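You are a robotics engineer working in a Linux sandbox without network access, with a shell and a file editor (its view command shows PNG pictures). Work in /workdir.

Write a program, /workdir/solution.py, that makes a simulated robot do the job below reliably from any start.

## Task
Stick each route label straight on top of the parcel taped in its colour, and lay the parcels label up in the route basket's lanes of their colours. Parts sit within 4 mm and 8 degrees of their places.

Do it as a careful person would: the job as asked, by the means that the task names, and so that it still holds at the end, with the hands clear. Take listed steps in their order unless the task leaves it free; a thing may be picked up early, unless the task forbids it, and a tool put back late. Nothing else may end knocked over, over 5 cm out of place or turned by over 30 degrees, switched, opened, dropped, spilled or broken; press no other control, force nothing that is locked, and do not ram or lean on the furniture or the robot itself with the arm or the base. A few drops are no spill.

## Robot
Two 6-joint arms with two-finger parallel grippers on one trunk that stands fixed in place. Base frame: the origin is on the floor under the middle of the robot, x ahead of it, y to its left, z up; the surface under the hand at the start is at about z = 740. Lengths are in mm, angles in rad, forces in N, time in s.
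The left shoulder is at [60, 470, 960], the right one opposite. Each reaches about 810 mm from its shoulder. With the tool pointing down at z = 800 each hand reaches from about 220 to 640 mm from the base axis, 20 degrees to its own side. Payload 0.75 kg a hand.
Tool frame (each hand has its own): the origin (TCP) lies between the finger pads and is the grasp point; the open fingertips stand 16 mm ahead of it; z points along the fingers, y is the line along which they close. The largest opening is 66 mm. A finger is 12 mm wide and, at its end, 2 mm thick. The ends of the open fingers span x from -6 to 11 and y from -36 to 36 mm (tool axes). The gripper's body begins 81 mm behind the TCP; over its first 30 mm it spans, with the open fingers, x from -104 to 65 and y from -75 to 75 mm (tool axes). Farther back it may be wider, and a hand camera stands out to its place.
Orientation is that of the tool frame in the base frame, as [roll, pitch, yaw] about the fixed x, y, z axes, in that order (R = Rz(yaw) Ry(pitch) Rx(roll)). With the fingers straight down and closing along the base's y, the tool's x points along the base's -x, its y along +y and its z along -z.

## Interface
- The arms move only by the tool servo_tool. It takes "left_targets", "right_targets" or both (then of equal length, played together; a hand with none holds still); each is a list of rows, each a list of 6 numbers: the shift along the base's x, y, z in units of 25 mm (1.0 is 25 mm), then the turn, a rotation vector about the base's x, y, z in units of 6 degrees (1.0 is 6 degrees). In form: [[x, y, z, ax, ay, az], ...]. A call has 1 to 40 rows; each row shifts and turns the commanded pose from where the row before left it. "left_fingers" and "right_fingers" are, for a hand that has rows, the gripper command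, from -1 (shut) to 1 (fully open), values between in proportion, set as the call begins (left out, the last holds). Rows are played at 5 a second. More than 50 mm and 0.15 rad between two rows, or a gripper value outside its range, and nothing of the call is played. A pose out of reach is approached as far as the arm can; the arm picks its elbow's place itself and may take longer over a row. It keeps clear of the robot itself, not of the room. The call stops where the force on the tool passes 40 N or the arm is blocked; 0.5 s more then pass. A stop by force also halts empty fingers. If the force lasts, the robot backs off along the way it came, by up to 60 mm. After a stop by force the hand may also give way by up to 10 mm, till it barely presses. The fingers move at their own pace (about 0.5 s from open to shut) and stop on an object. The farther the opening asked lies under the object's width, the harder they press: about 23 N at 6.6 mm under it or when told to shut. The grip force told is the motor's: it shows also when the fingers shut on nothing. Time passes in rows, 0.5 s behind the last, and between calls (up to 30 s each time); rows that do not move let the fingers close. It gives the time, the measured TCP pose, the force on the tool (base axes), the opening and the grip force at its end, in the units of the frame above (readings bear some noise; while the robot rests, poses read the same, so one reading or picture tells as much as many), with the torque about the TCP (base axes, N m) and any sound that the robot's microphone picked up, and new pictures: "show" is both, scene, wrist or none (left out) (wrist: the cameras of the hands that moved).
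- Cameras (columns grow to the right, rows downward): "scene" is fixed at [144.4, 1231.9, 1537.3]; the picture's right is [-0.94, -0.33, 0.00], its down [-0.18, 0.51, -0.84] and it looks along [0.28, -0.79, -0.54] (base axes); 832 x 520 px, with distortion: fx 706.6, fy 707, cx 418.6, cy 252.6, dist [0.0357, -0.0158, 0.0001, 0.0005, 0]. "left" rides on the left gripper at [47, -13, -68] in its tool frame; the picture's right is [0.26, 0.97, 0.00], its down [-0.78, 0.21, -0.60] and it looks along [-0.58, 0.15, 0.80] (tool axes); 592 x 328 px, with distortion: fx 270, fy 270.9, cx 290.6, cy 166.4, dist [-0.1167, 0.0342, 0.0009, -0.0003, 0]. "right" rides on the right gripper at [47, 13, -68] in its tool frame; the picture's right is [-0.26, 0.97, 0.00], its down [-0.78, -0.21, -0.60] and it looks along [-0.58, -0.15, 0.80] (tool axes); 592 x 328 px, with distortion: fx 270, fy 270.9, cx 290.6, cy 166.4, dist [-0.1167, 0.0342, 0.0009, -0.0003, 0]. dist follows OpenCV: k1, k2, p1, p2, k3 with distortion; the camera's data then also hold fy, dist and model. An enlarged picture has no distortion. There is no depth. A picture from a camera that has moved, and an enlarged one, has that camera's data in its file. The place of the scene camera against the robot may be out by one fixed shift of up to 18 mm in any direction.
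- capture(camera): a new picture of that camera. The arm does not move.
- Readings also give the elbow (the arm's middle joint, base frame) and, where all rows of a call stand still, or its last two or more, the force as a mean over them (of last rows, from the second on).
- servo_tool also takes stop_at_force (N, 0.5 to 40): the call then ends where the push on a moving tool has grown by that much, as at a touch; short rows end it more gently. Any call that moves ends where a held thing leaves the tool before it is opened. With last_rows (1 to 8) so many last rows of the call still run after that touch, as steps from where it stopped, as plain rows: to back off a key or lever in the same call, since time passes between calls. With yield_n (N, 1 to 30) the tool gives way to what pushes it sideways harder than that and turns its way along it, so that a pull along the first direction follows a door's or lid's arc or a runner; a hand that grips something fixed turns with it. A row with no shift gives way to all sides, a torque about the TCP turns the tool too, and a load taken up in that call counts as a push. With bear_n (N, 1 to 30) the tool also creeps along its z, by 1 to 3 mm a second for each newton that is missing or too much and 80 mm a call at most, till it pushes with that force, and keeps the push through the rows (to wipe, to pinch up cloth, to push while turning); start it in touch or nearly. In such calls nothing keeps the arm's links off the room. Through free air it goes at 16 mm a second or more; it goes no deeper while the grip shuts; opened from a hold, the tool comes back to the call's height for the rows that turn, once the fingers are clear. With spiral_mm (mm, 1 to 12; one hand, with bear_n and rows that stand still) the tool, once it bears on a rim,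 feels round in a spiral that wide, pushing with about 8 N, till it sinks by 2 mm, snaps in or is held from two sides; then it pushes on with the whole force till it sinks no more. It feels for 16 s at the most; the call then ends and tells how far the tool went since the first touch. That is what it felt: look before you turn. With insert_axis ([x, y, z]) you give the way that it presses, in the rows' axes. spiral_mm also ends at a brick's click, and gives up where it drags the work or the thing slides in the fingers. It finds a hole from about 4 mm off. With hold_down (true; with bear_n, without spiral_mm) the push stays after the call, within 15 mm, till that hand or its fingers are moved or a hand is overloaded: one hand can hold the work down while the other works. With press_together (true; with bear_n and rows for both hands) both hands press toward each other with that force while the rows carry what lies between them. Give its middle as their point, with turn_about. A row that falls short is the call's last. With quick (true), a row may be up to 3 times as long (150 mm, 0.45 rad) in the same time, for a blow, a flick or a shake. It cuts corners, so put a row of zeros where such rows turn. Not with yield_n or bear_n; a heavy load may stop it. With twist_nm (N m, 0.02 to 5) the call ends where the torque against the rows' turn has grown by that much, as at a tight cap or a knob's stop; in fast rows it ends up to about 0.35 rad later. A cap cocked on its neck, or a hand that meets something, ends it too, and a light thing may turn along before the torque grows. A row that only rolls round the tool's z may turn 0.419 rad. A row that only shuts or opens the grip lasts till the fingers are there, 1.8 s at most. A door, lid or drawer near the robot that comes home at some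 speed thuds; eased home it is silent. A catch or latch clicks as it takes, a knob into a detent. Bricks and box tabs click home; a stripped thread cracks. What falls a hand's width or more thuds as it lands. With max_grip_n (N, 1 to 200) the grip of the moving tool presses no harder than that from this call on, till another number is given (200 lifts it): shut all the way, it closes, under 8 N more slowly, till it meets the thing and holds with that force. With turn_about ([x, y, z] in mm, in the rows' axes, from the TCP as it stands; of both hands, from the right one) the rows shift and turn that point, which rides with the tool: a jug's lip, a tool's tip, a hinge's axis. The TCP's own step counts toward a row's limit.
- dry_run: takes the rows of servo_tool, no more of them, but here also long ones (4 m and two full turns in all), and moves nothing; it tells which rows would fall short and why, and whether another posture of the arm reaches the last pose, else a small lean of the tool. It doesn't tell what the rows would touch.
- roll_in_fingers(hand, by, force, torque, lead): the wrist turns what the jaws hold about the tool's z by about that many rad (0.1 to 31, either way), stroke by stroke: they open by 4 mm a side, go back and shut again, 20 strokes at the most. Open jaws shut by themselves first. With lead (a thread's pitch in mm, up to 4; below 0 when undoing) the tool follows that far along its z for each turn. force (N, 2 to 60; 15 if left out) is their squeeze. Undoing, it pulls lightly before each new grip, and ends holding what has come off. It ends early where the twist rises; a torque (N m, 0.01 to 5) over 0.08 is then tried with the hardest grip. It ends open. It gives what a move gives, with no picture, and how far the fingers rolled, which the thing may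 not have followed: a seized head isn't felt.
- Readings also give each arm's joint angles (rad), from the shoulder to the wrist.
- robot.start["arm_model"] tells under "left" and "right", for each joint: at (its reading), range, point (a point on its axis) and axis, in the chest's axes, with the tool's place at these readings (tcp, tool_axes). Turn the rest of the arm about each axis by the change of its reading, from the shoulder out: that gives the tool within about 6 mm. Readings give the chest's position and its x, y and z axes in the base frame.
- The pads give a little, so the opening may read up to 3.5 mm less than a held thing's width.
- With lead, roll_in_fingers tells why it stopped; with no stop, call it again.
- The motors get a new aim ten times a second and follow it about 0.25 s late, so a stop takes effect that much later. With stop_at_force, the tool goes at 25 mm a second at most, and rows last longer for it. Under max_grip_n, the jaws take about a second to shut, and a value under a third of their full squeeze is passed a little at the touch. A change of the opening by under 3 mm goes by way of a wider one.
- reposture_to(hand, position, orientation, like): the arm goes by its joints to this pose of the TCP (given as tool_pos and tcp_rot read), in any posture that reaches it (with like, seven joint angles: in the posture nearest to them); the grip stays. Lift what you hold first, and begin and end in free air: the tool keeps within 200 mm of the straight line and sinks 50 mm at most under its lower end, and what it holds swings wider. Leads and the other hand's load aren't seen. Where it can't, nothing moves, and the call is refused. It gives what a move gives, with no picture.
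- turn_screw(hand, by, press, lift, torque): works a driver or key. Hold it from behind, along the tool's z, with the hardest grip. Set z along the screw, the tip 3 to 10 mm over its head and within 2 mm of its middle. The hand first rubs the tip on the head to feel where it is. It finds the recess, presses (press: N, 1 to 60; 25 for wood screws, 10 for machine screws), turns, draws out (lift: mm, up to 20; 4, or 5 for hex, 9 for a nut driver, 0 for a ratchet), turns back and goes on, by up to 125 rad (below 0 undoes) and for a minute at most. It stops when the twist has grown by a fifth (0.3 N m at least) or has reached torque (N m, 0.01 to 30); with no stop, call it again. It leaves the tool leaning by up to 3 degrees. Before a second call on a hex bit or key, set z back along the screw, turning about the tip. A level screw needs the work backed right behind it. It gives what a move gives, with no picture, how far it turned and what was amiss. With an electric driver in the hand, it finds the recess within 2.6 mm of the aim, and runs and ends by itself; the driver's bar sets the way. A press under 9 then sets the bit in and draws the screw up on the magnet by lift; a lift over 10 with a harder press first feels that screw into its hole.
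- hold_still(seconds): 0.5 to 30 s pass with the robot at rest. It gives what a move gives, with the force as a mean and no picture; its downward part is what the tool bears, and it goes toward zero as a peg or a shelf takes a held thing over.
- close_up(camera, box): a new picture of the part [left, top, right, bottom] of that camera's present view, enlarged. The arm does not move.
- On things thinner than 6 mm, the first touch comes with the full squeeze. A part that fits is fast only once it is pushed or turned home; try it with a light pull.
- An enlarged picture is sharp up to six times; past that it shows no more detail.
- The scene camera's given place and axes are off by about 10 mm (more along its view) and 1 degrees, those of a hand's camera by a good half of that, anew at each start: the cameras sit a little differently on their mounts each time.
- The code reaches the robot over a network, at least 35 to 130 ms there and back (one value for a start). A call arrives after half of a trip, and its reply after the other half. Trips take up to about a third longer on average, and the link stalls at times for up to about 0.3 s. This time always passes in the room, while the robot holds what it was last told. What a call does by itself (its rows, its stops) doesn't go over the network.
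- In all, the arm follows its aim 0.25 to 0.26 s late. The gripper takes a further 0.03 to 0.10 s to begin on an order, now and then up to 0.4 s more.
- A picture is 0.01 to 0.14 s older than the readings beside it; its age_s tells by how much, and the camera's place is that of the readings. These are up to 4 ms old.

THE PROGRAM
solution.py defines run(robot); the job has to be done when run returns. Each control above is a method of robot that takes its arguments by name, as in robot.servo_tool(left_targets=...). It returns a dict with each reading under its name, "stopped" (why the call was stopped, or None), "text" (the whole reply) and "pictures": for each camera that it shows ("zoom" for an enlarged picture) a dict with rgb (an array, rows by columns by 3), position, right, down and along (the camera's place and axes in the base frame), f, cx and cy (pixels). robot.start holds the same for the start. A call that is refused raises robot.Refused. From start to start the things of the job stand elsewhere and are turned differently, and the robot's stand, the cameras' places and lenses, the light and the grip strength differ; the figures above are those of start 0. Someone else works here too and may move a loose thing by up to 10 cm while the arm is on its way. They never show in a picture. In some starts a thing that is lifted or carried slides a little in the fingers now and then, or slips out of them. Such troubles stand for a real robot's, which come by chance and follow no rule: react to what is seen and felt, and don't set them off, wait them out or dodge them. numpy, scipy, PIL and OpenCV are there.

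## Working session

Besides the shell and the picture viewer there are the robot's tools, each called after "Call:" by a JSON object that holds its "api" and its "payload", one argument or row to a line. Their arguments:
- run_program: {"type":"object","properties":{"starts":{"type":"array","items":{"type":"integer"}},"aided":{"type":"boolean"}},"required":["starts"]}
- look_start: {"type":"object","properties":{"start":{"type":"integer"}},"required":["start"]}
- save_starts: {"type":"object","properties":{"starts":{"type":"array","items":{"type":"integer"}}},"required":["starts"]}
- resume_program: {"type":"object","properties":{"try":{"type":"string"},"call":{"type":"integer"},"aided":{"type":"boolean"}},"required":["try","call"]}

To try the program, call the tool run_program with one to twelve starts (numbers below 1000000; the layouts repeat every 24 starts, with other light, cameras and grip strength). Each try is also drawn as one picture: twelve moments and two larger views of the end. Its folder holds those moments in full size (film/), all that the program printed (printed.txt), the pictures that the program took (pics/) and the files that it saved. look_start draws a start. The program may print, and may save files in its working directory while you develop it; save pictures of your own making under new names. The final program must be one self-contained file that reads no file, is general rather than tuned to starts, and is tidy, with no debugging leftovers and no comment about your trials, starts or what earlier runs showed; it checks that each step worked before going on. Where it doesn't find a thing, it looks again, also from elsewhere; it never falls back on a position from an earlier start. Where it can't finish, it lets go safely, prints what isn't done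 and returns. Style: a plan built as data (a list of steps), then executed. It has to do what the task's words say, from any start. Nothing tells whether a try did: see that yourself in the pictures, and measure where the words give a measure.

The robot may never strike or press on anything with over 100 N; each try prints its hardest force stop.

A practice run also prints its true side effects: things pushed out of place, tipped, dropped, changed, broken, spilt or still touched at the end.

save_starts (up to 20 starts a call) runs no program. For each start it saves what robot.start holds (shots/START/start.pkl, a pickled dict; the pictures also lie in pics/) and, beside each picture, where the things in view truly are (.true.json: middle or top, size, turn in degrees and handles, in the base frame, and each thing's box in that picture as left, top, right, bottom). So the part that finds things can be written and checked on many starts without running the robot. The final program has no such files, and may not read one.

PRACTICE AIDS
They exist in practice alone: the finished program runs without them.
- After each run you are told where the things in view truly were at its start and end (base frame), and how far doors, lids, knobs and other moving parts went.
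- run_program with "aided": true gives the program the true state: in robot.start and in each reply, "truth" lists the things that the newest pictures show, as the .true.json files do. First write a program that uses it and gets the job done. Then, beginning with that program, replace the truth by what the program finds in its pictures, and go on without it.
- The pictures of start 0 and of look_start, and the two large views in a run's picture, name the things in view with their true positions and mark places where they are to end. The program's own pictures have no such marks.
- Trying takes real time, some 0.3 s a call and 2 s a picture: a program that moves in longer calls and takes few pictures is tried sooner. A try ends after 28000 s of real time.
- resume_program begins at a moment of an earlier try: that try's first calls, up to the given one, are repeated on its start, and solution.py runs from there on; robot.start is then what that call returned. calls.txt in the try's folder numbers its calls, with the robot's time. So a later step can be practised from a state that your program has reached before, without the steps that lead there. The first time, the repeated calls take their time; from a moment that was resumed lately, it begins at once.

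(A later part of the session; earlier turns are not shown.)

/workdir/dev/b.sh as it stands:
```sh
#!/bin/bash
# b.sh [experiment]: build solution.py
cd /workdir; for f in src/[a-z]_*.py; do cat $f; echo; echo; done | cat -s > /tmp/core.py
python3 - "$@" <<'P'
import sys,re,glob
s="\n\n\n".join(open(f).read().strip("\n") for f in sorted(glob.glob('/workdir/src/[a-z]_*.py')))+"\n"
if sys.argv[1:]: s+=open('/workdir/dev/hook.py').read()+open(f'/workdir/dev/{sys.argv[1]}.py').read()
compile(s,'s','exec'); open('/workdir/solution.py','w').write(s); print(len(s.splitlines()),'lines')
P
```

```bash
cd /workdir; dev/b.sh; sed -n 1,470p solution.py
```

```text
1858 lines
"""Stick each route label on the parcel of its colour and lay the parcels in their lanes.

The things are found by fitting their edges to the pictures. The same fits tell where the soft
arms truly are, so each approach is corrected from the hands' cameras. For each parcel: a hand
brings it to where both reach, the right one peels the label and lays it on under the left one's
camera, and the left one presses it on, dabs it flat and takes the parcel to its lane.
"""
import collections
import copy
import functools
import itertools

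import cv2
import numpy as np
from scipy.optimize import linear_sum_assignment
from scipy.spatial.distance import cdist
from scipy.spatial.transform import Rotation

# ---------------------------------------------------------------- the things of the job (mm)

TABLE = 740.0
TOLERANCE = 4.0
PARCELS = {  # length, width, height; listed in the order of the leaflet
    "red": (108, 56, 50), "yellow": (104, 54, 42), "green": (110, 57, 56),
    "purple": (106, 55, 46), "orange": (102, 56, 53)}
TAPE_WIDTH = 24.0
LABEL = (78.0, 46.0)
BAND = (18.8, 37.0, 21.0)   # a label's colour band: from x, to x, half width
BAND_MIDDLE = (BAND[0] + BAND[1]) / 2
LINER = 75.4                # height of the labels on their dispenser
LABEL_PITCH = 61.0
LANE_PITCH, LANE_X = 74.0, -0.5      # the lanes' spacing, and their middle across the basket
RIM, SIGN, FLOOR = 44.0, 94.0, 4.0   # heights of the basket's rim, sign and floor
PAINT = {
    "red": (205, 45, 40), "yellow": (225, 190, 35), "green": (40, 135, 65),
    "purple": (115, 55, 165), "orange": (230, 118, 35), "card": (145, 112, 66),
    "blue": (22, 38, 140), "white": (225, 228, 232), "liner": (172, 200, 220),
    "dark": (48, 52, 57), "table": (145, 148, 152)}
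HUES = {  # hue and its tolerance (degrees), colourfulness against the bench's grey, purity in shade
    "red": (0, 6, 0.5, 0.8), "orange": (12, 6, 0.7, 0.88), "yellow": (33, 10, 1.1, 0.93),
    "green": (128, 14, 0.22, 0.7), "purple": (268, 20, 0.3, 0.7), "blue": (235, 10, 0.1, 0.9)}

# ---------------------------------------------------------------- geometry

UP = np.array([0.0, 0.0, 1.0])
SIDE = {"left": 1, "right": -1}
TIP = 16.0   # from the TCP to the fingertips
OPEN = 66    # the fingers' largest opening


def unit(v):
    v = np.asarray(v, float)
    return v / np.maximum(np.linalg.norm(v, axis=-1, keepdims=True), 1e-9)


def frame(at=(0, 0, 0), turn=(0, 0, 0)):
    """A 4 x 4 pose from a place and a rotation vector in degrees."""
    T = np.eye(4)
    T[:3, :3] = Rotation.from_rotvec(turn, degrees=True).as_matrix()
    T[:3, 3] = at
    return T


def planar(x, y, z, yaw):
    return frame((x, y, z), (0, 0, yaw))


def apply(T, points):
    return np.asarray(points, float) @ T[:3, :3].T + T[:3, 3]


def inverse(T):
    return np.linalg.inv(T)


def yaw_of(T):
    return np.degrees(np.arctan2(T[1, 0], T[0, 0]))


def wrap(angle, period=360.0):
    return (angle + period / 2) % period - period / 2


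def turn_of(R):
    return Rotation.from_matrix(R[:3, :3]).as_rotvec(degrees=True)


def nudged(T, step, pivot=None):
    """T turned by step[3:] (degrees, base axes) about the pivot and shifted by step[:3]."""
    pivot = T[:3, 3] if pivot is None else pivot
    return frame(pivot + step[:3], step[3:]) @ frame(-pivot) @ T


def shifted(T, by):
    return frame(by) @ T


def between(A, B):
    """The step for nudged() that takes pose A to pose B."""
    return np.r_[B[:3, 3] - A[:3, 3], turn_of(B[:3, :3] @ A[:3, :3].T)]


def apart(A, B):
    """How far two poses lie apart, in mm or in fifths of a degree."""
    step = between(A, B)
    return max(np.linalg.norm(step[:3]), 5 * np.linalg.norm(step[3:]))


def pointing(at, heading, lean=0.0):
    """The tool with its fingers down, tipped by lean toward heading, closing across it."""
    return planar(*at, heading) @ frame(turn=(0, -lean, 0)) @ frame(turn=(0, 180, 0))


def shoulder(hand):
    return np.array([60.0, 470 * SIDE[hand], 960])


def joints_for(hand, T, branch):
    """The joint angles for a tool pose and how far they stay from their limits (rad).
    branch is the sign of the wrist's bend."""
    side = -SIDE[hand]
    wrist = T[:3, 3] - 200 * T[:3, 2] - shoulder(hand)
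    upper, fore, offset = np.hypot(59.5, 300), 300.0, np.arctan2(59.5, 300)
    bend = (wrist @ wrist - upper ** 2 - fore ** 2) / (2 * upper * fore)
    if abs(bend) >= 1:
        return None, 1 - abs(bend) - 0.2
    bend, waist = np.arccos(bend), np.arctan2(wrist[1], wrist[0])
    lift = (np.arctan2(np.hypot(*wrist[:2]), wrist[2]) - offset
            - np.arctan2(fore * np.sin(bend), upper + fore * np.cos(bend)))
    M = Rotation.from_euler("ZY", (waist, lift + bend + offset)).as_matrix().T @ T[:3, :3]
    roll = np.arctan2(branch * M[1, 2], branch * M[0, 2])
    pitch = branch * np.arccos(np.clip(M[2, 2], -1, 1))
    spin = np.arctan2(branch * M[2, 1], -branch * M[2, 0])
    q = np.array([side * waist, lift, 0, bend + offset, side * roll, pitch, side * spin])
    twist = (3.05 - max(abs(roll), abs(spin))) * abs(np.sin(pitch))   # a straight wrist spins fast
    return q, min(1.22 - lift, bend - 0.2, 3.1 - q[3], 2.19 - pitch, pitch + 1.83, abs(pitch) - 0.1, twist)


def pose_for(hand, joints):
    """The tool pose at these joint angles."""
    waist, lift, _, elbow, roll, pitch, spin = np.degrees(joints)
    side = -SIDE[hand]
    return (planar(*shoulder(hand), side * waist) @ frame(turn=(0, lift, 0))
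            @ frame((59.5, 0, 300), (0, elbow, 0)) @ planar(0, 0, 300, side * roll)
            @ frame(turn=(0, pitch, 0)) @ planar(0, 0, 200, side * spin))


def box(x, y, z):
    """A solid from three (low, high) pairs."""
    return np.array([x, y, z], float).T


# ---------------------------------------------------------------- pictures

def features(rgb):
    """Log brightness and two log colour ratios: their steps ignore gain and colour cast."""
    r, g, b = np.moveaxis(np.log(np.asarray(rgb, np.float32) + 12), -1, 0)
    return np.stack([(r + g + b) / 3, r - g, (r + g) / 2 - b], -1)


def smoothed(rgb):
    return cv2.GaussianBlur(features(rgb), (0, 0), 0.8)


def contrast(inside, outside, brightness=0.0):
    """Weights that score the feature step from one paint to another as 1."""
    step = features(PAINT[inside]) - features(PAINT[outside])
    weights = step * (brightness, 1, 1)
    return weights / (weights @ step)


class View:
    """One picture with its camera. pose has the picture's right, down and along as axes."""

    def __init__(self, picture):
        self.rgb = picture["rgb"]
        self.size = np.array(self.rgb.shape[1::-1])
        self.image = smoothed(self.rgb)
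        self.focal = np.array([picture["f"], picture.get("fy", picture["f"])])
        self.centre = np.array([picture["cx"], picture["cy"]])
        self.dist = np.asarray(picture.get("dist", np.zeros(5)), float)
        self.pose = frame(picture["position"])
        axes = np.column_stack([picture[k] for k in ("right", "down", "along")])
        self.pose[:3, :3] = Rotation.from_matrix(axes).as_matrix()
        self.pivot = self.pose[:3, 3].copy()
        self.doubt = np.array([12, 12, 12, 1, 1, 1], float)
        self.hidden = np.zeros(self.rgb.shape[:2], np.uint8)

    def project(self, points):
        """Pixels and depths of points."""
        c = (points - self.pose[:3, 3]) @ self.pose[:3, :3]
        depth = np.maximum(c[..., 2], 1.0)
        x, y = c[..., 0] / depth, c[..., 1] / depth
        if self.dist.any():
            k1, k2, p1, p2 = self.dist[:4]
            r2 = np.minimum(x * x + y * y, 4.0)
            gain = 1 + k1 * r2 + k2 * r2 * r2
            x, y = (x * gain + 2 * p1 * x * y + p2 * (r2 + 2 * x * x),
                    y * gain + 2 * p2 * x * y + p1 * (r2 + 2 * y * y))
        return np.stack([x, y], -1) * self.focal + self.centre, depth

    def onto_level(self, pixels, z):
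        """Where the rays through pixels meet the level z."""
        flat = (np.asarray(pixels, float) - self.centre) / self.focal
        flat = cv2.undistortPoints(flat.reshape(-1, 1, 2), np.eye(3), self.dist).reshape(-1, 2)
        rays = np.c_[flat, np.ones(len(flat))] @ self.pose[:3, :3].T
        eye = self.pose[:3, 3]
        return eye + rays * ((z - eye[2]) / np.minimum(rays[:, 2:], -1e-3))

    def shows(self, pixels):
        inside = ((pixels > 3) & (pixels < self.size - 4)).all(-1)
        at = np.clip(pixels, 0, self.size - 1).astype(int)
        return inside & (self.hidden[at[..., 1], at[..., 0]] == 0)

    def sample(self, pixels):
        """Features at an (n, m, 2) array of pixels."""
        return cv2.remap(self.image, pixels.astype(np.float32), None, cv2.INTER_LINEAR,
                         borderMode=cv2.BORDER_REPLICATE)

    def hide(self, points, margin=3):
        """Mark the outline of a convex body as hidden."""
        pixels, depth = self.project(points)
        if (depth > 8).sum() >= 3:
            hull = cv2.convexHull(np.clip(pixels[depth > 8], -4000, 4000).astype(np.int32))
            cv2.fillConvexPoly(self.hidden, hull, 1)
            cv2.polylines(self.hidden, [hull], True, 1, 2 * margin + 1)

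    def tints(self):
        """Hue, saturation and value in linear light, balanced on the grey parts of the picture.
        Glare on the tape adds white, which changes neither hue nor saturation times value."""
        linear = (cv2.GaussianBlur(self.rgb.astype(np.float32), (0, 0), 0.7) / 255) ** 2.2
        light = self.image[..., 0]
        grey = (np.linalg.norm(self.image[..., 1:], axis=-1) < 0.3) & (light > np.median(light))
        white = np.median(linear[grey], axis=0) if grey.any() else np.float32(0.25)
        return cv2.cvtColor(linear / white, cv2.COLOR_RGB2HSV)

    def painted(self, paint, pixel=None):
        """Which pixels, or whether one, has a paint. Yellow has the hue of card, but is purer
        or stronger."""
        tints = self.tints if pixel is None else self.tints[round(pixel[1]), round(pixel[0])]
        (hue, tolerance, least, pure), (h, s, v) = HUES[paint], np.moveaxis(tints, -1, 0)
        strong = (s * v > least) | ((s > pure) & (s * v > least / 2))
        return (np.abs(wrap(h - hue)) < tolerance) & strong & (s > 0.25)

    def blobs(self, paint):
        """The pixels of each patch of a paint, the largest first."""
        mask = (self.painted(paint) & (self.hidden == 0)).astype(np.uint8)
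        mask = cv2.morphologyEx(mask, cv2.MORPH_OPEN, np.ones((2, 2)))
        count, marks, stats, _ = cv2.connectedComponentsWithStats(mask)
        order = sorted(range(1, count), key=lambda i: -stats[i, cv2.CC_STAT_AREA])
        return [np.argwhere(marks == i)[:, ::-1] for i in order[:12] if stats[i, cv2.CC_STAT_AREA] >= 8]


# ---------------------------------------------------------------- shapes as coloured edges

def edge(a, b, out, weights, faces=(), radius=0.0, room=4.0, spacing=5.0, fine=False):
    """Samples along an edge from a to b. out points from its inside paint to its outside one;
    room is how wide both paints are at least. With one face normal the edge shows while that
    face does; with two it is an outline, rounded by radius, and shows while just one of them
    does. Fine edges repeat too closely to be sought from afar."""
    a, b = np.asarray(a, float), np.asarray(b, float)
    count = max(1, round(np.linalg.norm(b - a) / spacing))
    normals = list(faces) + [(0, 0, 0)] * (2 - len(faces))
    row = np.r_[unit(b - a), unit(out), weights, normals[0], normals[1], radius, room, fine]
    return np.c_[a + np.outer((np.arange(count) + 0.5) / count, b - a), np.tile(row, (count, 1))]


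def patch(middle, half_u, half_v, weights, trim=0.85, **options):
    """The four edges of a painted rectangle that faces along half_u x half_v."""
    middle, u, v = (np.asarray(p, float) for p in (middle, half_u, half_v))
    return [edge(middle + a - trim * b, middle + a + trim * b, a, weights,
                 [unit(np.cross(u, v))], **options) for a, b in ((u, v), (-u, v), (v, u), (-v, u))]


UNSURE = np.array([30, 30, 0, 0, 0, 10.0])
KNOWN = np.array([1.5, 1.5, 0, 0, 0, 1.2])
FIRM = np.array([0.3, 0.3, 0, 0, 0, 0.15])


class Thing:
    """A rigid shape: its pose, how unsure that is (mm, degrees), its edges, its solids, and
    marks (paint, point) by whose colours it is told from its like."""

    def __init__(self, name, pose, edges=(), solids=(), marks=(), doubt=UNSURE):
        self.name, self.pose, self.solids, self.marks = name, pose, list(solids), list(marks)
        self.edges = np.vstack([np.zeros((0, 21)), *edges])
        self.doubt = np.array(doubt, float)
        self.match, self.found, self.sought = 0.0, 0, 0

    @property
    def at(self):
        return self.pose[:3, 3]

    def guessed_at(self, pose):
        guess = copy.copy(self)
        guess.pose, guess.doubt = pose, UNSURE
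        return guess

    def hides(self, eye, points, pose=None):
        """Which of the points lie behind this thing, seen from the eye."""
        back = inverse(self.pose if pose is None else pose)
        eye, rays = apply(back, eye), (points - eye) @ back[:3, :3].T
        rays = np.where(np.abs(rays) < 1e-6, 1e-6, rays)
        hidden = np.zeros(len(points), bool)
        for solid in self.solids:
            cuts = (solid[:, None] - eye) / rays
            enter, leave = cuts.min(0).max(-1), cuts.max(0).min(-1)
            hidden |= (enter < leave) & (leave > 0) & ((1 - enter) * np.linalg.norm(rays, axis=-1) > 11)
        return hidden

    def rate(self, hits, across, fine):
        """Note how many edge samples were found, and their share along the weaker direction."""
        self.found, self.sought = int(hits.sum()), len(hits)
        share, endwise = self.found / max(self.sought, 1), np.abs(across @ self.pose[:3, 1]) < 0.6
        self.match = min((hits[group].sum() + 4 * share) / (group.sum() + 4)
                         for group in (endwise & ~fine, ~endwise & ~fine))

    @property
    def fits(self):
        """Glare or shade may take some edges away, as long as most of them are there."""
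        return self.found >= 12 and self.match > (0.35 if self.found > 0.7 * self.sought else 0.5)

    def has_its_colours(self, view, others=()):
        points = apply(self.pose, [point for _, point in self.marks])
        pixels = view.project(points)[0]
        seen = view.shows(pixels)
        for other in [self, *others]:
            seen &= ~other.hides(view.pose[:3, 3], points)
        right = [view.painted(paint, pixel) for (paint, _), pixel, ok in zip(self.marks, pixels, seen) if ok]
        return len(right) > 0 and np.mean(right) > 0.45

    def outline(self, view, others=(), pose=None):
        """The edge samples that face the camera: points, outward directions across the line
        of sight, weights, room and fineness."""
        pose = self.pose if pose is None else pose
        eye, e = apply(inverse(pose), view.pose[:3, 3]), self.edges
        sight = unit(eye - e[:, :3])
        first, second = (sight * e[:, 12:15]).sum(1), (sight * e[:, 15:18]).sum(1)
        seen = np.where(e[:, 15:18].any(1), first * second < 0,
                        (first > 0.2) | ~e[:, 12:15].any(1))
        across = np.cross(e[:, 3:6], sight)
        seen &= np.linalg.norm(across, axis=1) > 0.3
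        across = unit(across) * np.sign((across * e[:, 6:9]).sum(1))[:, None]
        points = apply(pose, e[:, :3] + across * e[:, 18:19])
        eye, rounded = view.pose[:3, 3], e[:, 18] > 0
        seen &= ~self.hides(eye, points, pose)
        for other in others:
            if other.name != self.name:
                alike = self.name in PARCELS and other.name in PARCELS   # card does not show against card
                seen &= ~other.hides(eye, points + 2 * (points - eye) * (alike & rounded)[:, None])
        slant = np.where(rounded, 1.0, np.abs((across * e[:, 6:9]).sum(1)))
        return (points[seen], across[seen] @ pose[:3, :3].T, e[seen, 9:12], (e[:, 19] * slant)[seen],
                e[seen, 20] > 0)


def moved(edges, T):
    e = np.vstack(edges).copy()
    e[:, :3] = apply(T, e[:, :3])
    for k in (3, 6, 12, 15):
        e[:, k:k + 3] = e[:, k:k + 3] @ T[:3, :3].T
    return e


# ---------------------------------------------------------------- fitting shapes to a picture

def search(view, thing, reach, turns, others=(), step=4.0):
    """Move a thing to the level shift and the turn (a yaw or a rotation vector) at which its
    edges match the picture best."""
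    grid = np.arange(-round(reach / step), round(reach / step) + 1) * step
    shifts = np.array([(x, y, 0) for x in grid for y in grid if np.hypot(x, y) <= reach + 1])
    best, best_pose = 0.0, thing.pose
    for turn in turns:
        pose = nudged(thing.pose, np.r_[0, 0, 0, turn * (UP if np.ndim(turn) == 0 else 1)])
        points, across, weights, _, fine = thing.outline(view, others, pose)
        pick = np.flatnonzero(~fine & (view.shows(view.project(points)[0]) | (reach > 60)))
        stride = len(pick) // 160 + 1
        pick = pick[::stride]
        if not len(pick):
            continue
        inner, outer = (view.project(shifts[:, None] + points[pick] + k * 0.8 * step * across[pick])[0]
                        for k in (-1, 1))
        scores = ((view.sample(inner) - view.sample(outer)) * weights[pick]).sum(-1)
        total = stride * (np.clip(scores, -0.5, 0.8) * (view.shows(inner) & view.shows(outer))).sum(1)
        if total.max() > best:
            best, best_pose = total.max(), shifted(pose, shifts[total.argmax()])
    thing.pose = best_pose


def find_edges(view, thing, others, reach):
    """Look across each visible edge sample, reach mm to either side. Gives the samples' points,
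    outward directions, fineness and scales (pixels a mm), and the offsets found (mm or nan)."""
    points, across, weights, room, fine = thing.outline(view, others)
    pixels, depth = view.project(points)
    normals = view.project(points + across)[0] - pixels
    keep = view.shows(pixels) & (depth > 20) & ~(fine & (reach > 3.5))
    points, across, weights, room, fine, pixels, normals = (
        a[keep] for a in (points, across, weights, room, fine, pixels, normals))
    scale = np.linalg.norm(normals, axis=1)
    if not len(points):
        return points, across, fine, scale, scale
    span = np.maximum(reach * scale, 2.5)
    ticks = np.linspace(-1, 1, 41)
    line = pixels[:, None] + unit(normals)[:, None] * np.outer(span, ticks)[..., None]
    gap = unit(normals) * np.clip(np.minimum(0.5 * room * scale, 0.2 * span), 1.3, None)[:, None]
    inner, outer = line - gap[:, None], line + gap[:, None]
    score = ((view.sample(inner) - view.sample(outer)) * weights[:, None]).sum(-1)
    score *= view.shows(inner) & view.shows(outer)
    peak = (np.clip(score, 0, None) * np.exp(-0.7 * ticks ** 2)).argmax(1)
    rows = np.arange(len(peak))
    strength = score[rows, peak]
    near = np.abs(ticks - ticks[peak, None]) * span[:, None] <= 2 * np.linalg.norm(gap, axis=1)[:, None]
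    mass = np.clip(score - 0.6 * strength[:, None], 0, None) * near
    offset = (mass * ticks).sum(1) / np.maximum(mass.sum(1), 1e-9) * span / scale
    offset[(strength < 0.22) | (np.abs(ticks[peak]) == 1)] = np.nan
    return points, across, fine, scale, offset


def fit(view, things, others=(), reaches=(7, 5, 3.5, 2.5, 2, 2)):
    """Adjust the camera and the things together, each within its doubt, so that the things'
    edges lie on those of the picture. Each thing gets the share and count of edges matched."""
    bodies = [view, *things]
    doubts = np.concatenate([body.doubt for body in bodies])
    free, total = doubts > 0, np.zeros(len(doubts))
    for reach in reaches:
        rows, offsets, noises = [np.zeros((0, len(doubts)))], [np.zeros(0)], [np.zeros(0)]
        for k, thing in enumerate(things, 1):
            points, across, fine, scale, offset = find_edges(view, thing, [*things, *others], reach)
            noise = np.hypot(0.35, 0.5 / scale)
            thing.rate(np.abs(offset) < 2.5 * noise, across, fine)
            got = ~np.isnan(offset)
            points, across, row = points[got], across[got], np.zeros((got.sum(), len(doubts)))
            for index, sign, pivot in ((0, -1, view.pivot), (k, 1, thing.at)):
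                row[:, 6 * index:6 * index + 6] = sign * np.c_[across, np.radians(np.cross(points - pivot, across))]
            rows.append(row), offsets.append(offset[got]), noises.append(noise[got])
        J, offset, noise = np.vstack(rows)[:, free], np.concatenate(offsets), np.concatenate(noises)
        prior, step = 1 / doubts[free] ** 2, np.zeros(free.sum())
        for tolerance in np.geomspace(reach, 0.25 * reach, 5):
            miss = (offset - J @ step) / np.maximum(tolerance, 1.5 * noise)
            weight = 1 / (1 + miss ** 2) ** 2 / (2.5 * np.maximum(noise, 0.12 * reach)) ** 2
            normal = J.T @ (J * weight[:, None]) + np.diag(prior)
            step = np.linalg.solve(normal, J.T @ (weight * offset) - prior * total[free])
        steps = np.zeros(len(doubts))
        steps[free] = step
        total += steps
        view.pose = nudged(view.pose, steps[:6], view.pivot)
        view.pivot = view.pivot + steps[:3]
        for k, thing in enumerate(things, 1):
            thing.pose = nudged(thing.pose, steps[6 * k:6 * k + 6])


def fit_anew(view, things, others=()):
    """Seek fitted things once more nearby, in case they have caught on the wrong edges."""
    doubtful = [thing for thing in things if thing.match < 0.8]
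    for thing in doubtful:
        search(view, thing, 14, [0], [*things, *others], step=2)
    if doubtful:
        fit(view, things, others, (3.5, 2.5, 2, 2))


# ---------------------------------------------------------------- the shapes of the job

def band_edges(colour):
    """A label's colour band, in the label's frame: x runs from the tab toward the band."""
    start, end, half = BAND
    return patch((BAND_MIDDLE, 0, 0), ((end - start) / 2, 0, 0), (0, half, 0),
                 contrast(colour, "white", 0.3), room=2.5, spacing=4)


def band_marks(colour):
```

```bash
cd /workdir; sed -n 470,900p solution.py
```

```text
def band_marks(colour):
    return [(colour, (BAND_MIDDLE, y, 0)) for y in (-14, -7, 0, 7, 14)]


def make_label(colour, pose, flat_from=-LABEL[0] / 2):
    """A label on a parcel, as far as it lies flat."""
    x, y, white = LABEL[0] / 2, LABEL[1] / 2, contrast("white", "card", 1.0)
    edges = band_edges(colour) + [edge((flat_from + 2, s * y, 0), (x - 2, s * y, 0), (0, s, 0), white,
                                       [UP], room=2, spacing=4, fine=True) for s in (1, -1)]
    edges += [edge((end, 2 - y, 0), (end, y - 2, 0), (end, 0, 0), white, [UP], room=2, spacing=4, fine=True)
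              for end in (x, -x) if end >= flat_from]
    return Thing(colour + " label", pose, edges, [box((-x, x), (-y, y), (-0.2, 0))], band_marks(colour))


def make_parcel(colour, pose, covered=False, label=None):
    """A parcel about the middle of its top, x along its tape. A label may cover the tape; label
    is its pose on the parcel once that is known."""
    length, width, height = PARCELS[colour]
    radius, tape, bare = 2.0, TAPE_WIDTH / 2, 44 * covered
    half, middle = np.array([length, width, height]) / 2 - radius, np.array([0, 0, -height / 2])
    card, axes, edges = contrast("card", "table"), np.eye(3), []
    for along, (i, j) in ((0, (1, 2)), (1, (0, 2)), (2, (0, 1))):
        for si, sj in itertools.product((1, -1), repeat=2):
            faces = (si * axes[i], sj * axes[j])
            line, reach = middle + half * (faces[0] + faces[1]), half[along] - 2
            spans = [(-reach, -tape - 2), (tape + 2, reach)] if along == 1 else [(-reach, reach)]
            edges += [edge(line + a * axes[along], line + b * axes[along], faces[0] + faces[1], card,
                           faces, radius, 3.5 if covered else 5, 3 if along == 1 else 5) for a, b in spans]
    for sx in (1, -1):
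        edges.append(edge((sx * half[0], 2 - tape, -radius), (sx * half[0], tape - 2, -radius), (sx, 0, 1),
                          contrast(colour, "table"), [(sx, 0, 0), UP], radius, 5, 3))
    weights = contrast(colour, "card", 1.0 if colour in ("yellow", "orange") else 0.3)
    marks = [(colour, (x, 0, 0)) for x in np.linspace(-47, 47, 11) if abs(x) >= bare]
    for sx, sy in itertools.product((1, -1), repeat=2):
        x, y = sx * length / 2, sy * tape
        edges.append(edge((sx * bare, y, 0), (x - 2 * sx, y, 0), (0, sy, 0), weights, [UP], room=8))
        edges.append(edge((x, y, -3), (x, y, -0.55 * height), (0, sy, 0), weights, [(sx, 0, 0)], room=8))
    if label is not None:
        stuck = make_label(colour, label)
        edges.append(moved([stuck.edges], label))
        marks += [(colour, apply(label, point)) for _, point in stuck.marks]
    solid = box((-length / 2, length / 2), (-width / 2, width / 2), (-height, 0))
    parcel = Thing(colour, pose, edges, [solid], marks)
    parcel.covered = covered
    return parcel


def lane_offset(colour):
    return (2 - list(PARCELS).index(colour)) * LANE_PITCH


def make_basket(pose):
    """The basket about the middle of its underside, x toward its sign."""
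    edges, blue, dividers = [], contrast("blue", "table"), np.arange(-1.5, 2) * LANE_PITCH
    corner = [(54 + 20 * np.cos(a), 176.4 + 20 * np.sin(a)) for a in np.radians([0, 30, 60, 90])]
    for sx, sy in itertools.product((1, -1), repeat=2):
        ring = np.array([(74, 0), *corner, (0, 196.4)]) * (sx, sy)
        for a, b in zip(ring, ring[1:]):
            out = unit(np.cross((*(b - a), 0), UP)) * sx * sy
            edges.append(edge((*a, 38.7), (*b, 38.7), out, blue, [UP, out - 0.35 * UP], 4.4, room=8,
                              spacing=8 if a[0] == b[0] else 4))
        edges.append(edge((62 * sx, 0, 1), (62 * sx, 170 * sy, 1), (sx, 0, -1), blue,
                          [(sx, 0, -0.35)], room=8, spacing=12, fine=True))
    for x, z, out, face in ((67.5, RIM, (-1, 0, -1), (-1, 0, 0)), (67.5, SIGN, (-1, 0, 1), (1, 0, 0))):
        edges.append(edge((x, -170, z), (x, 170, z), out, contrast("white", "blue"), [face], spacing=12))
    for colour in PARCELS:
        edges += patch((67.5, lane_offset(colour), 58.5), (0, 0, 9.9), (0, 30.5, 0),
                       contrast(colour, "white", 0.3))
    for x, y in itertools.product(np.arange(-3, 4, 2) * 11.63, np.arange(-10, 11) * 16.31):
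        if np.abs(y - dividers).min() > 7:
            edges += patch((x, y, 2), (4.4, 0, 0), (0, 4, 0), contrast("table", "blue"), room=3,
                           spacing=9, fine=True)
    walls = [box((-78, -64), (-200, 200), (0, RIM)), box((64, 78), (-200, 200), (0, RIM)),
             box((-78, 78), (-200, -186), (0, RIM)), box((-78, 78), (186, 200), (0, RIM)),
             box((67, 72), (-192, 192), (0, SIGN))]
    return Thing("basket", pose, edges, walls + [box((-66, 66), (y - 2, y + 2), (0, 30)) for y in dividers],
                 [("blue", (-73, y, RIM - 1)) for y in range(-160, 161, 40)])


def make_waiting_label(colour, pose):
    """A label on the dispenser, with its tab standing out over the bench."""
    tab, back, half = contrast("white", "table", 1.0), -LABEL[0] / 2, LABEL[1] / 2
    edges = band_edges(colour) + [
        edge((back, 2 - half, 0), (back, half - 2, 0), (-1, 0, 0), tab, [UP], room=2.5, spacing=3),
        *(edge((back + 2, s * half, 0), (-16, s * half, 0), (0, s, 0), tab, [UP], room=2, spacing=3)
          for s in (1, -1))]
    return Thing(colour + " label", pose, edges, [box((back, -14), (-half, half), (-1, 0))], band_marks(colour))


def make_dispenser(pose, slots):
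    """The dispenser about the middle of its row of labels, x away from their tabs.
    slots tells how far along y the label of each colour lies."""
    dark, liner = contrast("dark", "table", 1.0) * (1, 0, 0), contrast("liner", "dark", 1.0)
    labels = [make_waiting_label(colour, frame((0, y, 0))) for colour, y in slots.items()]
    edges = [moved([label.edges], label.pose) for label in labels]
    for y in np.arange(-150, 151, 5):
        if all(abs(y - slot) > LABEL[1] / 2 + 8 for slot in slots.values()):
            edges.append(edge((-7.5, y - 2, 0), (-7.5, y + 2, 0), (-1, 0, 0), liner, [UP], fine=True))
    edges += [edge((80.5, -150, -1.6), (80.5, 150, -1.6), (1, 0, 0), liner, [UP], room=3, spacing=10, fine=True),
              edge((-4, -148, -LINER), (-4, 148, -LINER), (-1, 0, -1), dark, [(-1, 0, 0)], spacing=12)]
    for s in (1, -1):
        edges += [edge((-5, 152 * s, 0), (76, 152 * s, 0), (0, s, 0), liner, [UP], room=3, spacing=10),
                  edge((0, 154 * s, -LINER), (80, 154 * s, -LINER), (0, s, -1), dark, [(0, s, 0)], spacing=12)]
        edges += [edge((x, 154 * s, 3 - LINER), (x, 154 * s, -8), (out, s, 0), dark,
                       [(out, 0, 0), (0, s, 0)], spacing=10) for x, out in ((-4, -1), (84, 1))]
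    solids = [box((-4, 84), (-154, 154), (-LINER, -1)), box((-14, -4), (-154, 154), (-6, -1))]
    solids += [label.solids[0] + label.at for label in labels]
    dispenser = Thing("dispenser", pose, edges, solids, [(c, (BAND_MIDDLE, y, 0)) for c, y in slots.items()])
    dispenser.slots = slots
    return dispenser


def make_fingers(width):
    """The edges of both fingers that the hand's own camera sees, in the tool frame."""
    edges, dark = [], contrast("dark", "table", 1.0) * (1, 0, 0)
    for s in (1, -1):
        outer, inner = np.array([7.3, s * (width / 2 + 2.5), TIP]), np.array([-2.3, s * width / 2, TIP])
        for start, slope, out in ((outer, np.array([0.21, 0.42 * s, -1]), (1, s, 0)),
                                  (inner, np.array([-0.35, 0.09 * s, -1]), (-1, -s, 0))):
            edges.append(edge(start + 1.5 * slope, start + 28 * slope, out, dark, spacing=1.5, room=3))
        edges.append(edge(inner + (1, 0, 0), inner + (8, 0, 0), (0, -s, 0.1), dark, spacing=0.8, room=3))
    return Thing("fingers", np.eye(4), edges, doubt=np.zeros(6))


def finger_section(width, side, back):
    """The corners of a finger's cross-section, so far back from its tip."""
    xs = (max(-2.3 - 0.38 * back, -30), min(7.3 + 0.25 * back, 27))
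    ys = (width / 2, width / 2 + min(2.5 + 0.43 * back, 30))
    return np.array([(x, side * y, TIP - back) for x in xs for y in ys])


HAND_BODY = [box((-43, 27), (-75, 75), (-97, -73)), box((-120, -30), (-22, 22), (-135, -93)),
             box((27, 65), (-30, 30), (-100, -68)), box((-35, 35), (-35, 35), (-230, -97))]


@functools.lru_cache(maxsize=None)
def hand_points(width):
    """Points all over a hand with its fingers that far open, in the tool frame."""
    points = []
    for side, back in itertools.product((1, -1), [0, 5, 10, 16, 23, 31, 40, 50, 62, 75]):
        corners = finger_section(width, side, back)
        points += [corners, (corners[:2] + corners[2:]) / 2]
    for low, high in HAND_BODY:
        grid = np.array(list(itertools.product(
            *(np.linspace(a, b, int((b - a) / 16) + 2) for a, b in zip(low, high)))))
        points.append(grid[((grid == low) | (grid == high)).sum(1) >= 2])
    return np.vstack(points)


def solid_points(solid, spacing=12.0):
    """Points along the edges of a solid."""
    grid = np.array(list(itertools.product(
        *(np.linspace(a, b, int((b - a) / spacing) + 2) for a, b in solid.T))))
    return grid[((grid == solid[0]) | (grid == solid[1])).sum(1) >= 2]


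def clearance(points, things):
    """How near the points come to any of the things (mm; below 0 inside one)."""
    least = 1000.0
    for thing in things:
        local = apply(inverse(thing.pose), points)
        for low, high in thing.solids:
            gaps = np.maximum(low - local, local - high)
            least = min(least, (np.linalg.norm(np.maximum(gaps, 0), axis=1) + np.minimum(gaps.max(1), 0)).min())
    return least


# ---------------------------------------------------------------- finding things anywhere in a picture

def on_bench(point):
    return 150 < point[0] < 850 and abs(point[1]) < 800


def spread_of(points):
    """The middle, the long way (degrees) and the length of level points."""
    middle, sides, turn = cv2.minAreaRect(points[:, :2].astype(np.float32))
    return np.array(middle), turn + 90 * (sides[1] > sides[0]), max(sides)


def parcel_guesses(view, colour):
    level = TABLE + PARCELS[colour][2]
    for blob in view.blobs(colour):
        middle, yaw, length = spread_of(view.onto_level(blob, level))
        if on_bench(middle) and 35 < length < 230:
            yield make_parcel(colour, planar(*middle, level, yaw)), 36, np.arange(-30, 31, 7.5)


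def labelled_guesses(view, parcel):
    """A label leaves too little of the tape to tell which way its parcel lies."""
    level = TABLE + PARCELS[parcel.name][2]
    for blob in view.blobs(parcel.name)[:6]:
        middle, _, length = spread_of(view.onto_level(blob, level))
        if on_bench(middle) and 15 < length < 120:
            yield parcel.guessed_at(planar(*middle, level, 0)), 64, np.arange(0, 360, 10)


def basket_guesses(view):
    for blob in view.blobs("blue")[:2]:
        middle, yaw, length = spread_of(view.onto_level(blob, TABLE + 30))
        if on_bench(middle) and length > 200:
            for turn, end in itertools.product((90, -90), (1, -1)):
                pose = planar(*middle, TABLE, yaw + turn) @ frame((0, end * (length / 2 - 200), 0))
                yield make_basket(pose), 40, np.arange(-12, 13, 2)


def dispenser_guesses(view):
    """Rows of five evenly spaced spots, one of each colour."""
    spots = [np.array([view.onto_level(blob, TABLE + LINER).mean(0) for blob in view.blobs(colour)])
             for colour in PARCELS]
    if not all(len(found) for found in spots):
        return
    offsets, rows = np.arange(2, -3, -1) * LABEL_PITCH, []
    for a, b in itertools.permutations(np.vstack(spots), 2):
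        if a[1] > b[1] and on_bench(a) and abs(np.linalg.norm(a - b) - 4 * LABEL_PITCH) < 24:
            misses = np.array([cdist(found, np.linspace(a, b, 5)).min(0) for found in spots])
            order = linear_sum_assignment(misses)
            pose = planar(*(a + b) / 2, np.degrees(np.arctan2(b[0] - a[0], a[1] - b[1])))
            rows.append((misses[order].max(), pose @ frame((-BAND_MIDDLE, 0, 0)), offsets[order[1]]))
    for miss, pose, slots in sorted(rows, key=lambda row: row[0])[:3]:
        if miss < 16:
            yield make_dispenser(pose, dict(zip(PARCELS, slots))), 12, (-3, 0, 3)


def label_guesses(view, label, dispenser):
    """Where a label may have shifted to on the dispenser, apart from the others."""
    taken = [apply(dispenser.pose, point) for _, point in dispenser.marks]
    for blob in view.blobs(label.marks[0][0])[:3]:
        band = view.onto_level(blob, label.at[2]).mean(0)
        if np.linalg.norm(band - label.at) < 110 and all(np.linalg.norm(band - at) > 30 for at in taken):
            for turn in range(-45, 46, 15):
                pose = planar(*band, yaw_of(label.pose) + turn) @ frame((-BAND_MIDDLE, 0, 0))
                yield label.guessed_at(pose), 16, (-5, 0, 5)


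def best_guess(view, guesses, others=()):
    """The guess that fits the picture best, if it fits well. The camera is left as it was."""
    fitted = []
    for thing, reach, turns in guesses:
        search(view, thing, reach, turns, others)
        seen_from = copy.copy(view)
        fit(seen_from, [thing], others)
        fit_anew(seen_from, [thing], others)
        if thing.match > 0.55 and thing.found >= 35 and thing.has_its_colours(seen_from, others):
            place = view.onto_level([seen_from.project(thing.at)[0]], thing.at[2])[0]
            thing.pose = shifted(thing.pose, place - thing.at)
            fitted.append(thing)
    return max(fitted, key=lambda thing: thing.match * thing.found, default=None)


# ---------------------------------------------------------------- cameras and hands

class Trouble(Exception):
    """A step did not work out. The plan is taken up again at it, or so many steps back."""

    def __init__(self, reason, back=0):
        super().__init__(reason)
        self.back = back


class Eye:
    """A camera. error leads from its pose as read to its pose on the map of the bench."""

    def __init__(self, bench, name):
        self.bench, self.robot, self.name = bench, bench.robot, name
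        self.error, self.lens = np.zeros(6), np.eye(4)
        self.doubt = np.array([10, 10, 10, 0.8, 0.8, 0.8])
        self.load = None

    @property
    def read(self):
        return frame(self.robot.start["pictures"]["scene"]["position"])

    @property
    def pose(self):
        return nudged(self.read, self.error)

    def view(self, part=None):
        """A new picture, or an enlarged part, placed on the map and with the arms masked out."""
        reply = (self.robot.capture(camera=self.name) if part is None
                 else self.robot.close_up(camera=self.name, box=part))
        view = View(reply["pictures"][self.name if part is None else "zoom"])
        view.mount = self.lens @ inverse(self.read) @ view.pose
        view.pose, view.pivot, view.doubt = self.pose @ view.mount, self.pose[:3, 3], self.doubt
        for hand in self.bench.hands:
            for hull in hand.hulls(fingers_only=hand is self):
                view.hide(hull)
        return view

    def adopt(self, view):
        """Take over where a fitted picture says that the camera is."""
        self.error = between(self.read, view.pose @ inverse(view.mount))
        self.doubt = np.array([3, 3, 3, 0.2, 0.2, 0.2])


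class Hand(Eye):
    """An arm with its gripper and camera. load is the thing it holds, at grasp in its frame."""
    LOST = np.array([14, 14, 10, 3, 3, 2.5])
    SURE = np.array([4, 4, 3, 1.2, 1.2, 1.2])
    LADEN = np.array([2, 2, 1.5, 0.3, 0.3, 0.4])

    def __init__(self, bench, name):
        super().__init__(bench, name)
        self.doubt, self.grasp, self.sure_at = self.LOST, np.eye(4), None
        self.errors = []             # poses as read, each with the error found there
        self.turning = np.zeros(7)    # the side to which each joint last turned

    def sense(self, what):
        return self.bench.reading[f"{self.name}_{what}"]

    @property
    def read(self):
        pose = frame(self.sense("tool_pos"))
        pose[:3, :3] = Rotation.from_euler("xyz", self.sense("tcp_rot")).as_matrix()
        return pose

    @property
    def width(self):
        return self.sense("width")

    @property
    def joints(self):
        return np.array(self.sense("joint angles"))

    @property
    def has_parcel(self):
        return self.load is not None and self.load.name in PARCELS

    def hulls(self, fingers_only):
        """The convex parts of the hand and arm, as points on the map."""
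        parts = [np.vstack([finger_section(self.width, side, back) for back in backs])
                 for side in (1, -1) for backs in ((0, 20, 45), (45, 55, 65, 75, 90))]
        if fingers_only:
            return [apply(self.pose, part) for part in parts]
        parts = [apply(self.pose, part) for part in parts + [solid_points(s, 80) for s in HAND_BODY]]
        joints = [shoulder(self.name) - 60 * UP, self.sense("elbow"), apply(self.pose, (0, 0, -200))]
        cube = solid_points(box((-38, 38), (-38, 38), (-38, 38)), 80)
        return parts + [np.vstack([cube + a, cube + b]) for a, b in zip(joints, joints[1:])]

    def calibrate(self):
        """Find how the camera sits on the hand from where it sees the fingers."""
        view = self.view()
        view.hidden[:] = 0
        view.image = smoothed(np.dstack([view.rgb.max(-1)] * 3))   # the dark blue basket turns light
        mount, fits = inverse(self.lens) @ view.mount, []
        for depth in range(-12, 13, 4):
            fingers, trial = make_fingers(self.width), copy.copy(view)
            fingers.pose, trial.pose = shifted(inverse(mount), (0, 0, depth)), np.eye(4)
            search(trial, fingers, 18, [0], step=1.5)
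            trial.pose, fingers.pose = inverse(fingers.pose), np.eye(4)
            trial.pivot, trial.doubt = trial.pose[:3, 3].copy(), np.array([30, 30, 30, 0.6, 0.6, 0.6])
            fit(trial, [fingers], reaches=(3, 2, 1.5, 1, 1))
            fits.append((fingers.found, fingers.match, trial.pose))
        _, match, pose = max(fits, key=lambda entry: entry[0])
        if match > 0.7:
            self.lens = pose @ inverse(mount)
        return match > 0.7

    def view(self, part=None):
        near = self.sure_at is not None and apart(self.sure_at, self.read) < 80
        self.doubt = self.LADEN if self.has_parcel else self.SURE if near else self.LOST
        return super().view(part)

    def adopt(self, view):
        super().adopt(view)
        self.sure_at = self.read
        if not self.has_parcel:
            self.errors.append((self.sure_at, self.error))
        self.carry()

    def recall(self, goal):
        """Take the error that the hand had when it was nearest to a pose."""
        goal = nudged(goal, -self.error)
        if self.errors and apart(self.sure_at, goal) > 60:
            self.sure_at, self.error = min(self.errors[::-1], key=lambda entry: apart(entry[0], goal) // 25)

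    def forget(self):
        """Fall back on the hand's usual error, and be unsure of it."""
        if self.errors:
            self.error = np.median([error for _, error in self.errors], axis=0)
        self.errors, self.sure_at = [], None
        self.carry()

    def carry(self):
        """Keep the load with the hand on the map, or leave it where it has slipped out."""
        if self.load:
            self.load.pose = self.pose @ self.grasp
        if self.has_parcel and self.width < 35:
            lost, self.load = self.load, None
            self.bench.rest(lost)
            self.bench.missing.add(lost.name)
            raise Trouble(f"the {lost.name} parcel slipped out")

    def margin(self, pose, branch=1):
        """How far the joints stay from their limits at a pose of the map."""
        return joints_for(self.name, nudged(pose, -self.error), branch)[1]

    def easy_branch(self, pose):
        """The wrist's branch in which the last joint is nearer to its middle at a pose."""
        joints = joints_for(self.name, nudged(pose, -self.error), 1)[0]
        return 1 if joints is not None and abs(joints[6]) < np.pi / 2 else -1

    def body(self):
        """Points all over the hand and what it holds, in the tool frame."""
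        held = [apply(self.grasp, solid_points(solid)) for solid in self.load.solids] if self.load else []
        return np.vstack([hand_points(round(self.width)), *held])

    def servo(self, rows, **options):
        """Play rows of mm and degrees; tells whether they were cut short."""
        for first in range(0, len(rows), 40):
            targets = (np.array(rows[first:first + 40]) / (25, 25, 25, 6, 6, 6)).tolist()
            self.bench.reading = self.robot.servo_tool(**{f"{self.name}_targets": targets}, **options)
            self.carry()
            if self.bench.reading["stopped"]:
                return True
        return False

    def lead(self, joints):
        """How far the command has to run ahead of the tool to overcome the joints' friction."""
        pose = pose_for(self.name, joints)
        lever = np.linalg.norm(pose[:2, 3] - 100 * pose[:2, 2] - shoulder(self.name)[:2])
        friction = np.array([4, 0.023 * lever, 0, 7.5, 4, 3, 3.5]) / 1000
        return between(pose, pose_for(self.name, joints + friction * self.turning))

    def rows_along(self, poses, pace):
        """The rows that lead straight from each pose to the next, at pace mm a row."""
        def joints_at(pose, otherwise):
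            joints = joints_for(self.name, nudged(pose, -self.error), np.sign(self.joints[5]))[0]
            return otherwise if joints is None else joints

        rows, joints = [], joints_at(poses[0], self.joints)
        lead = self.lead(joints)
```

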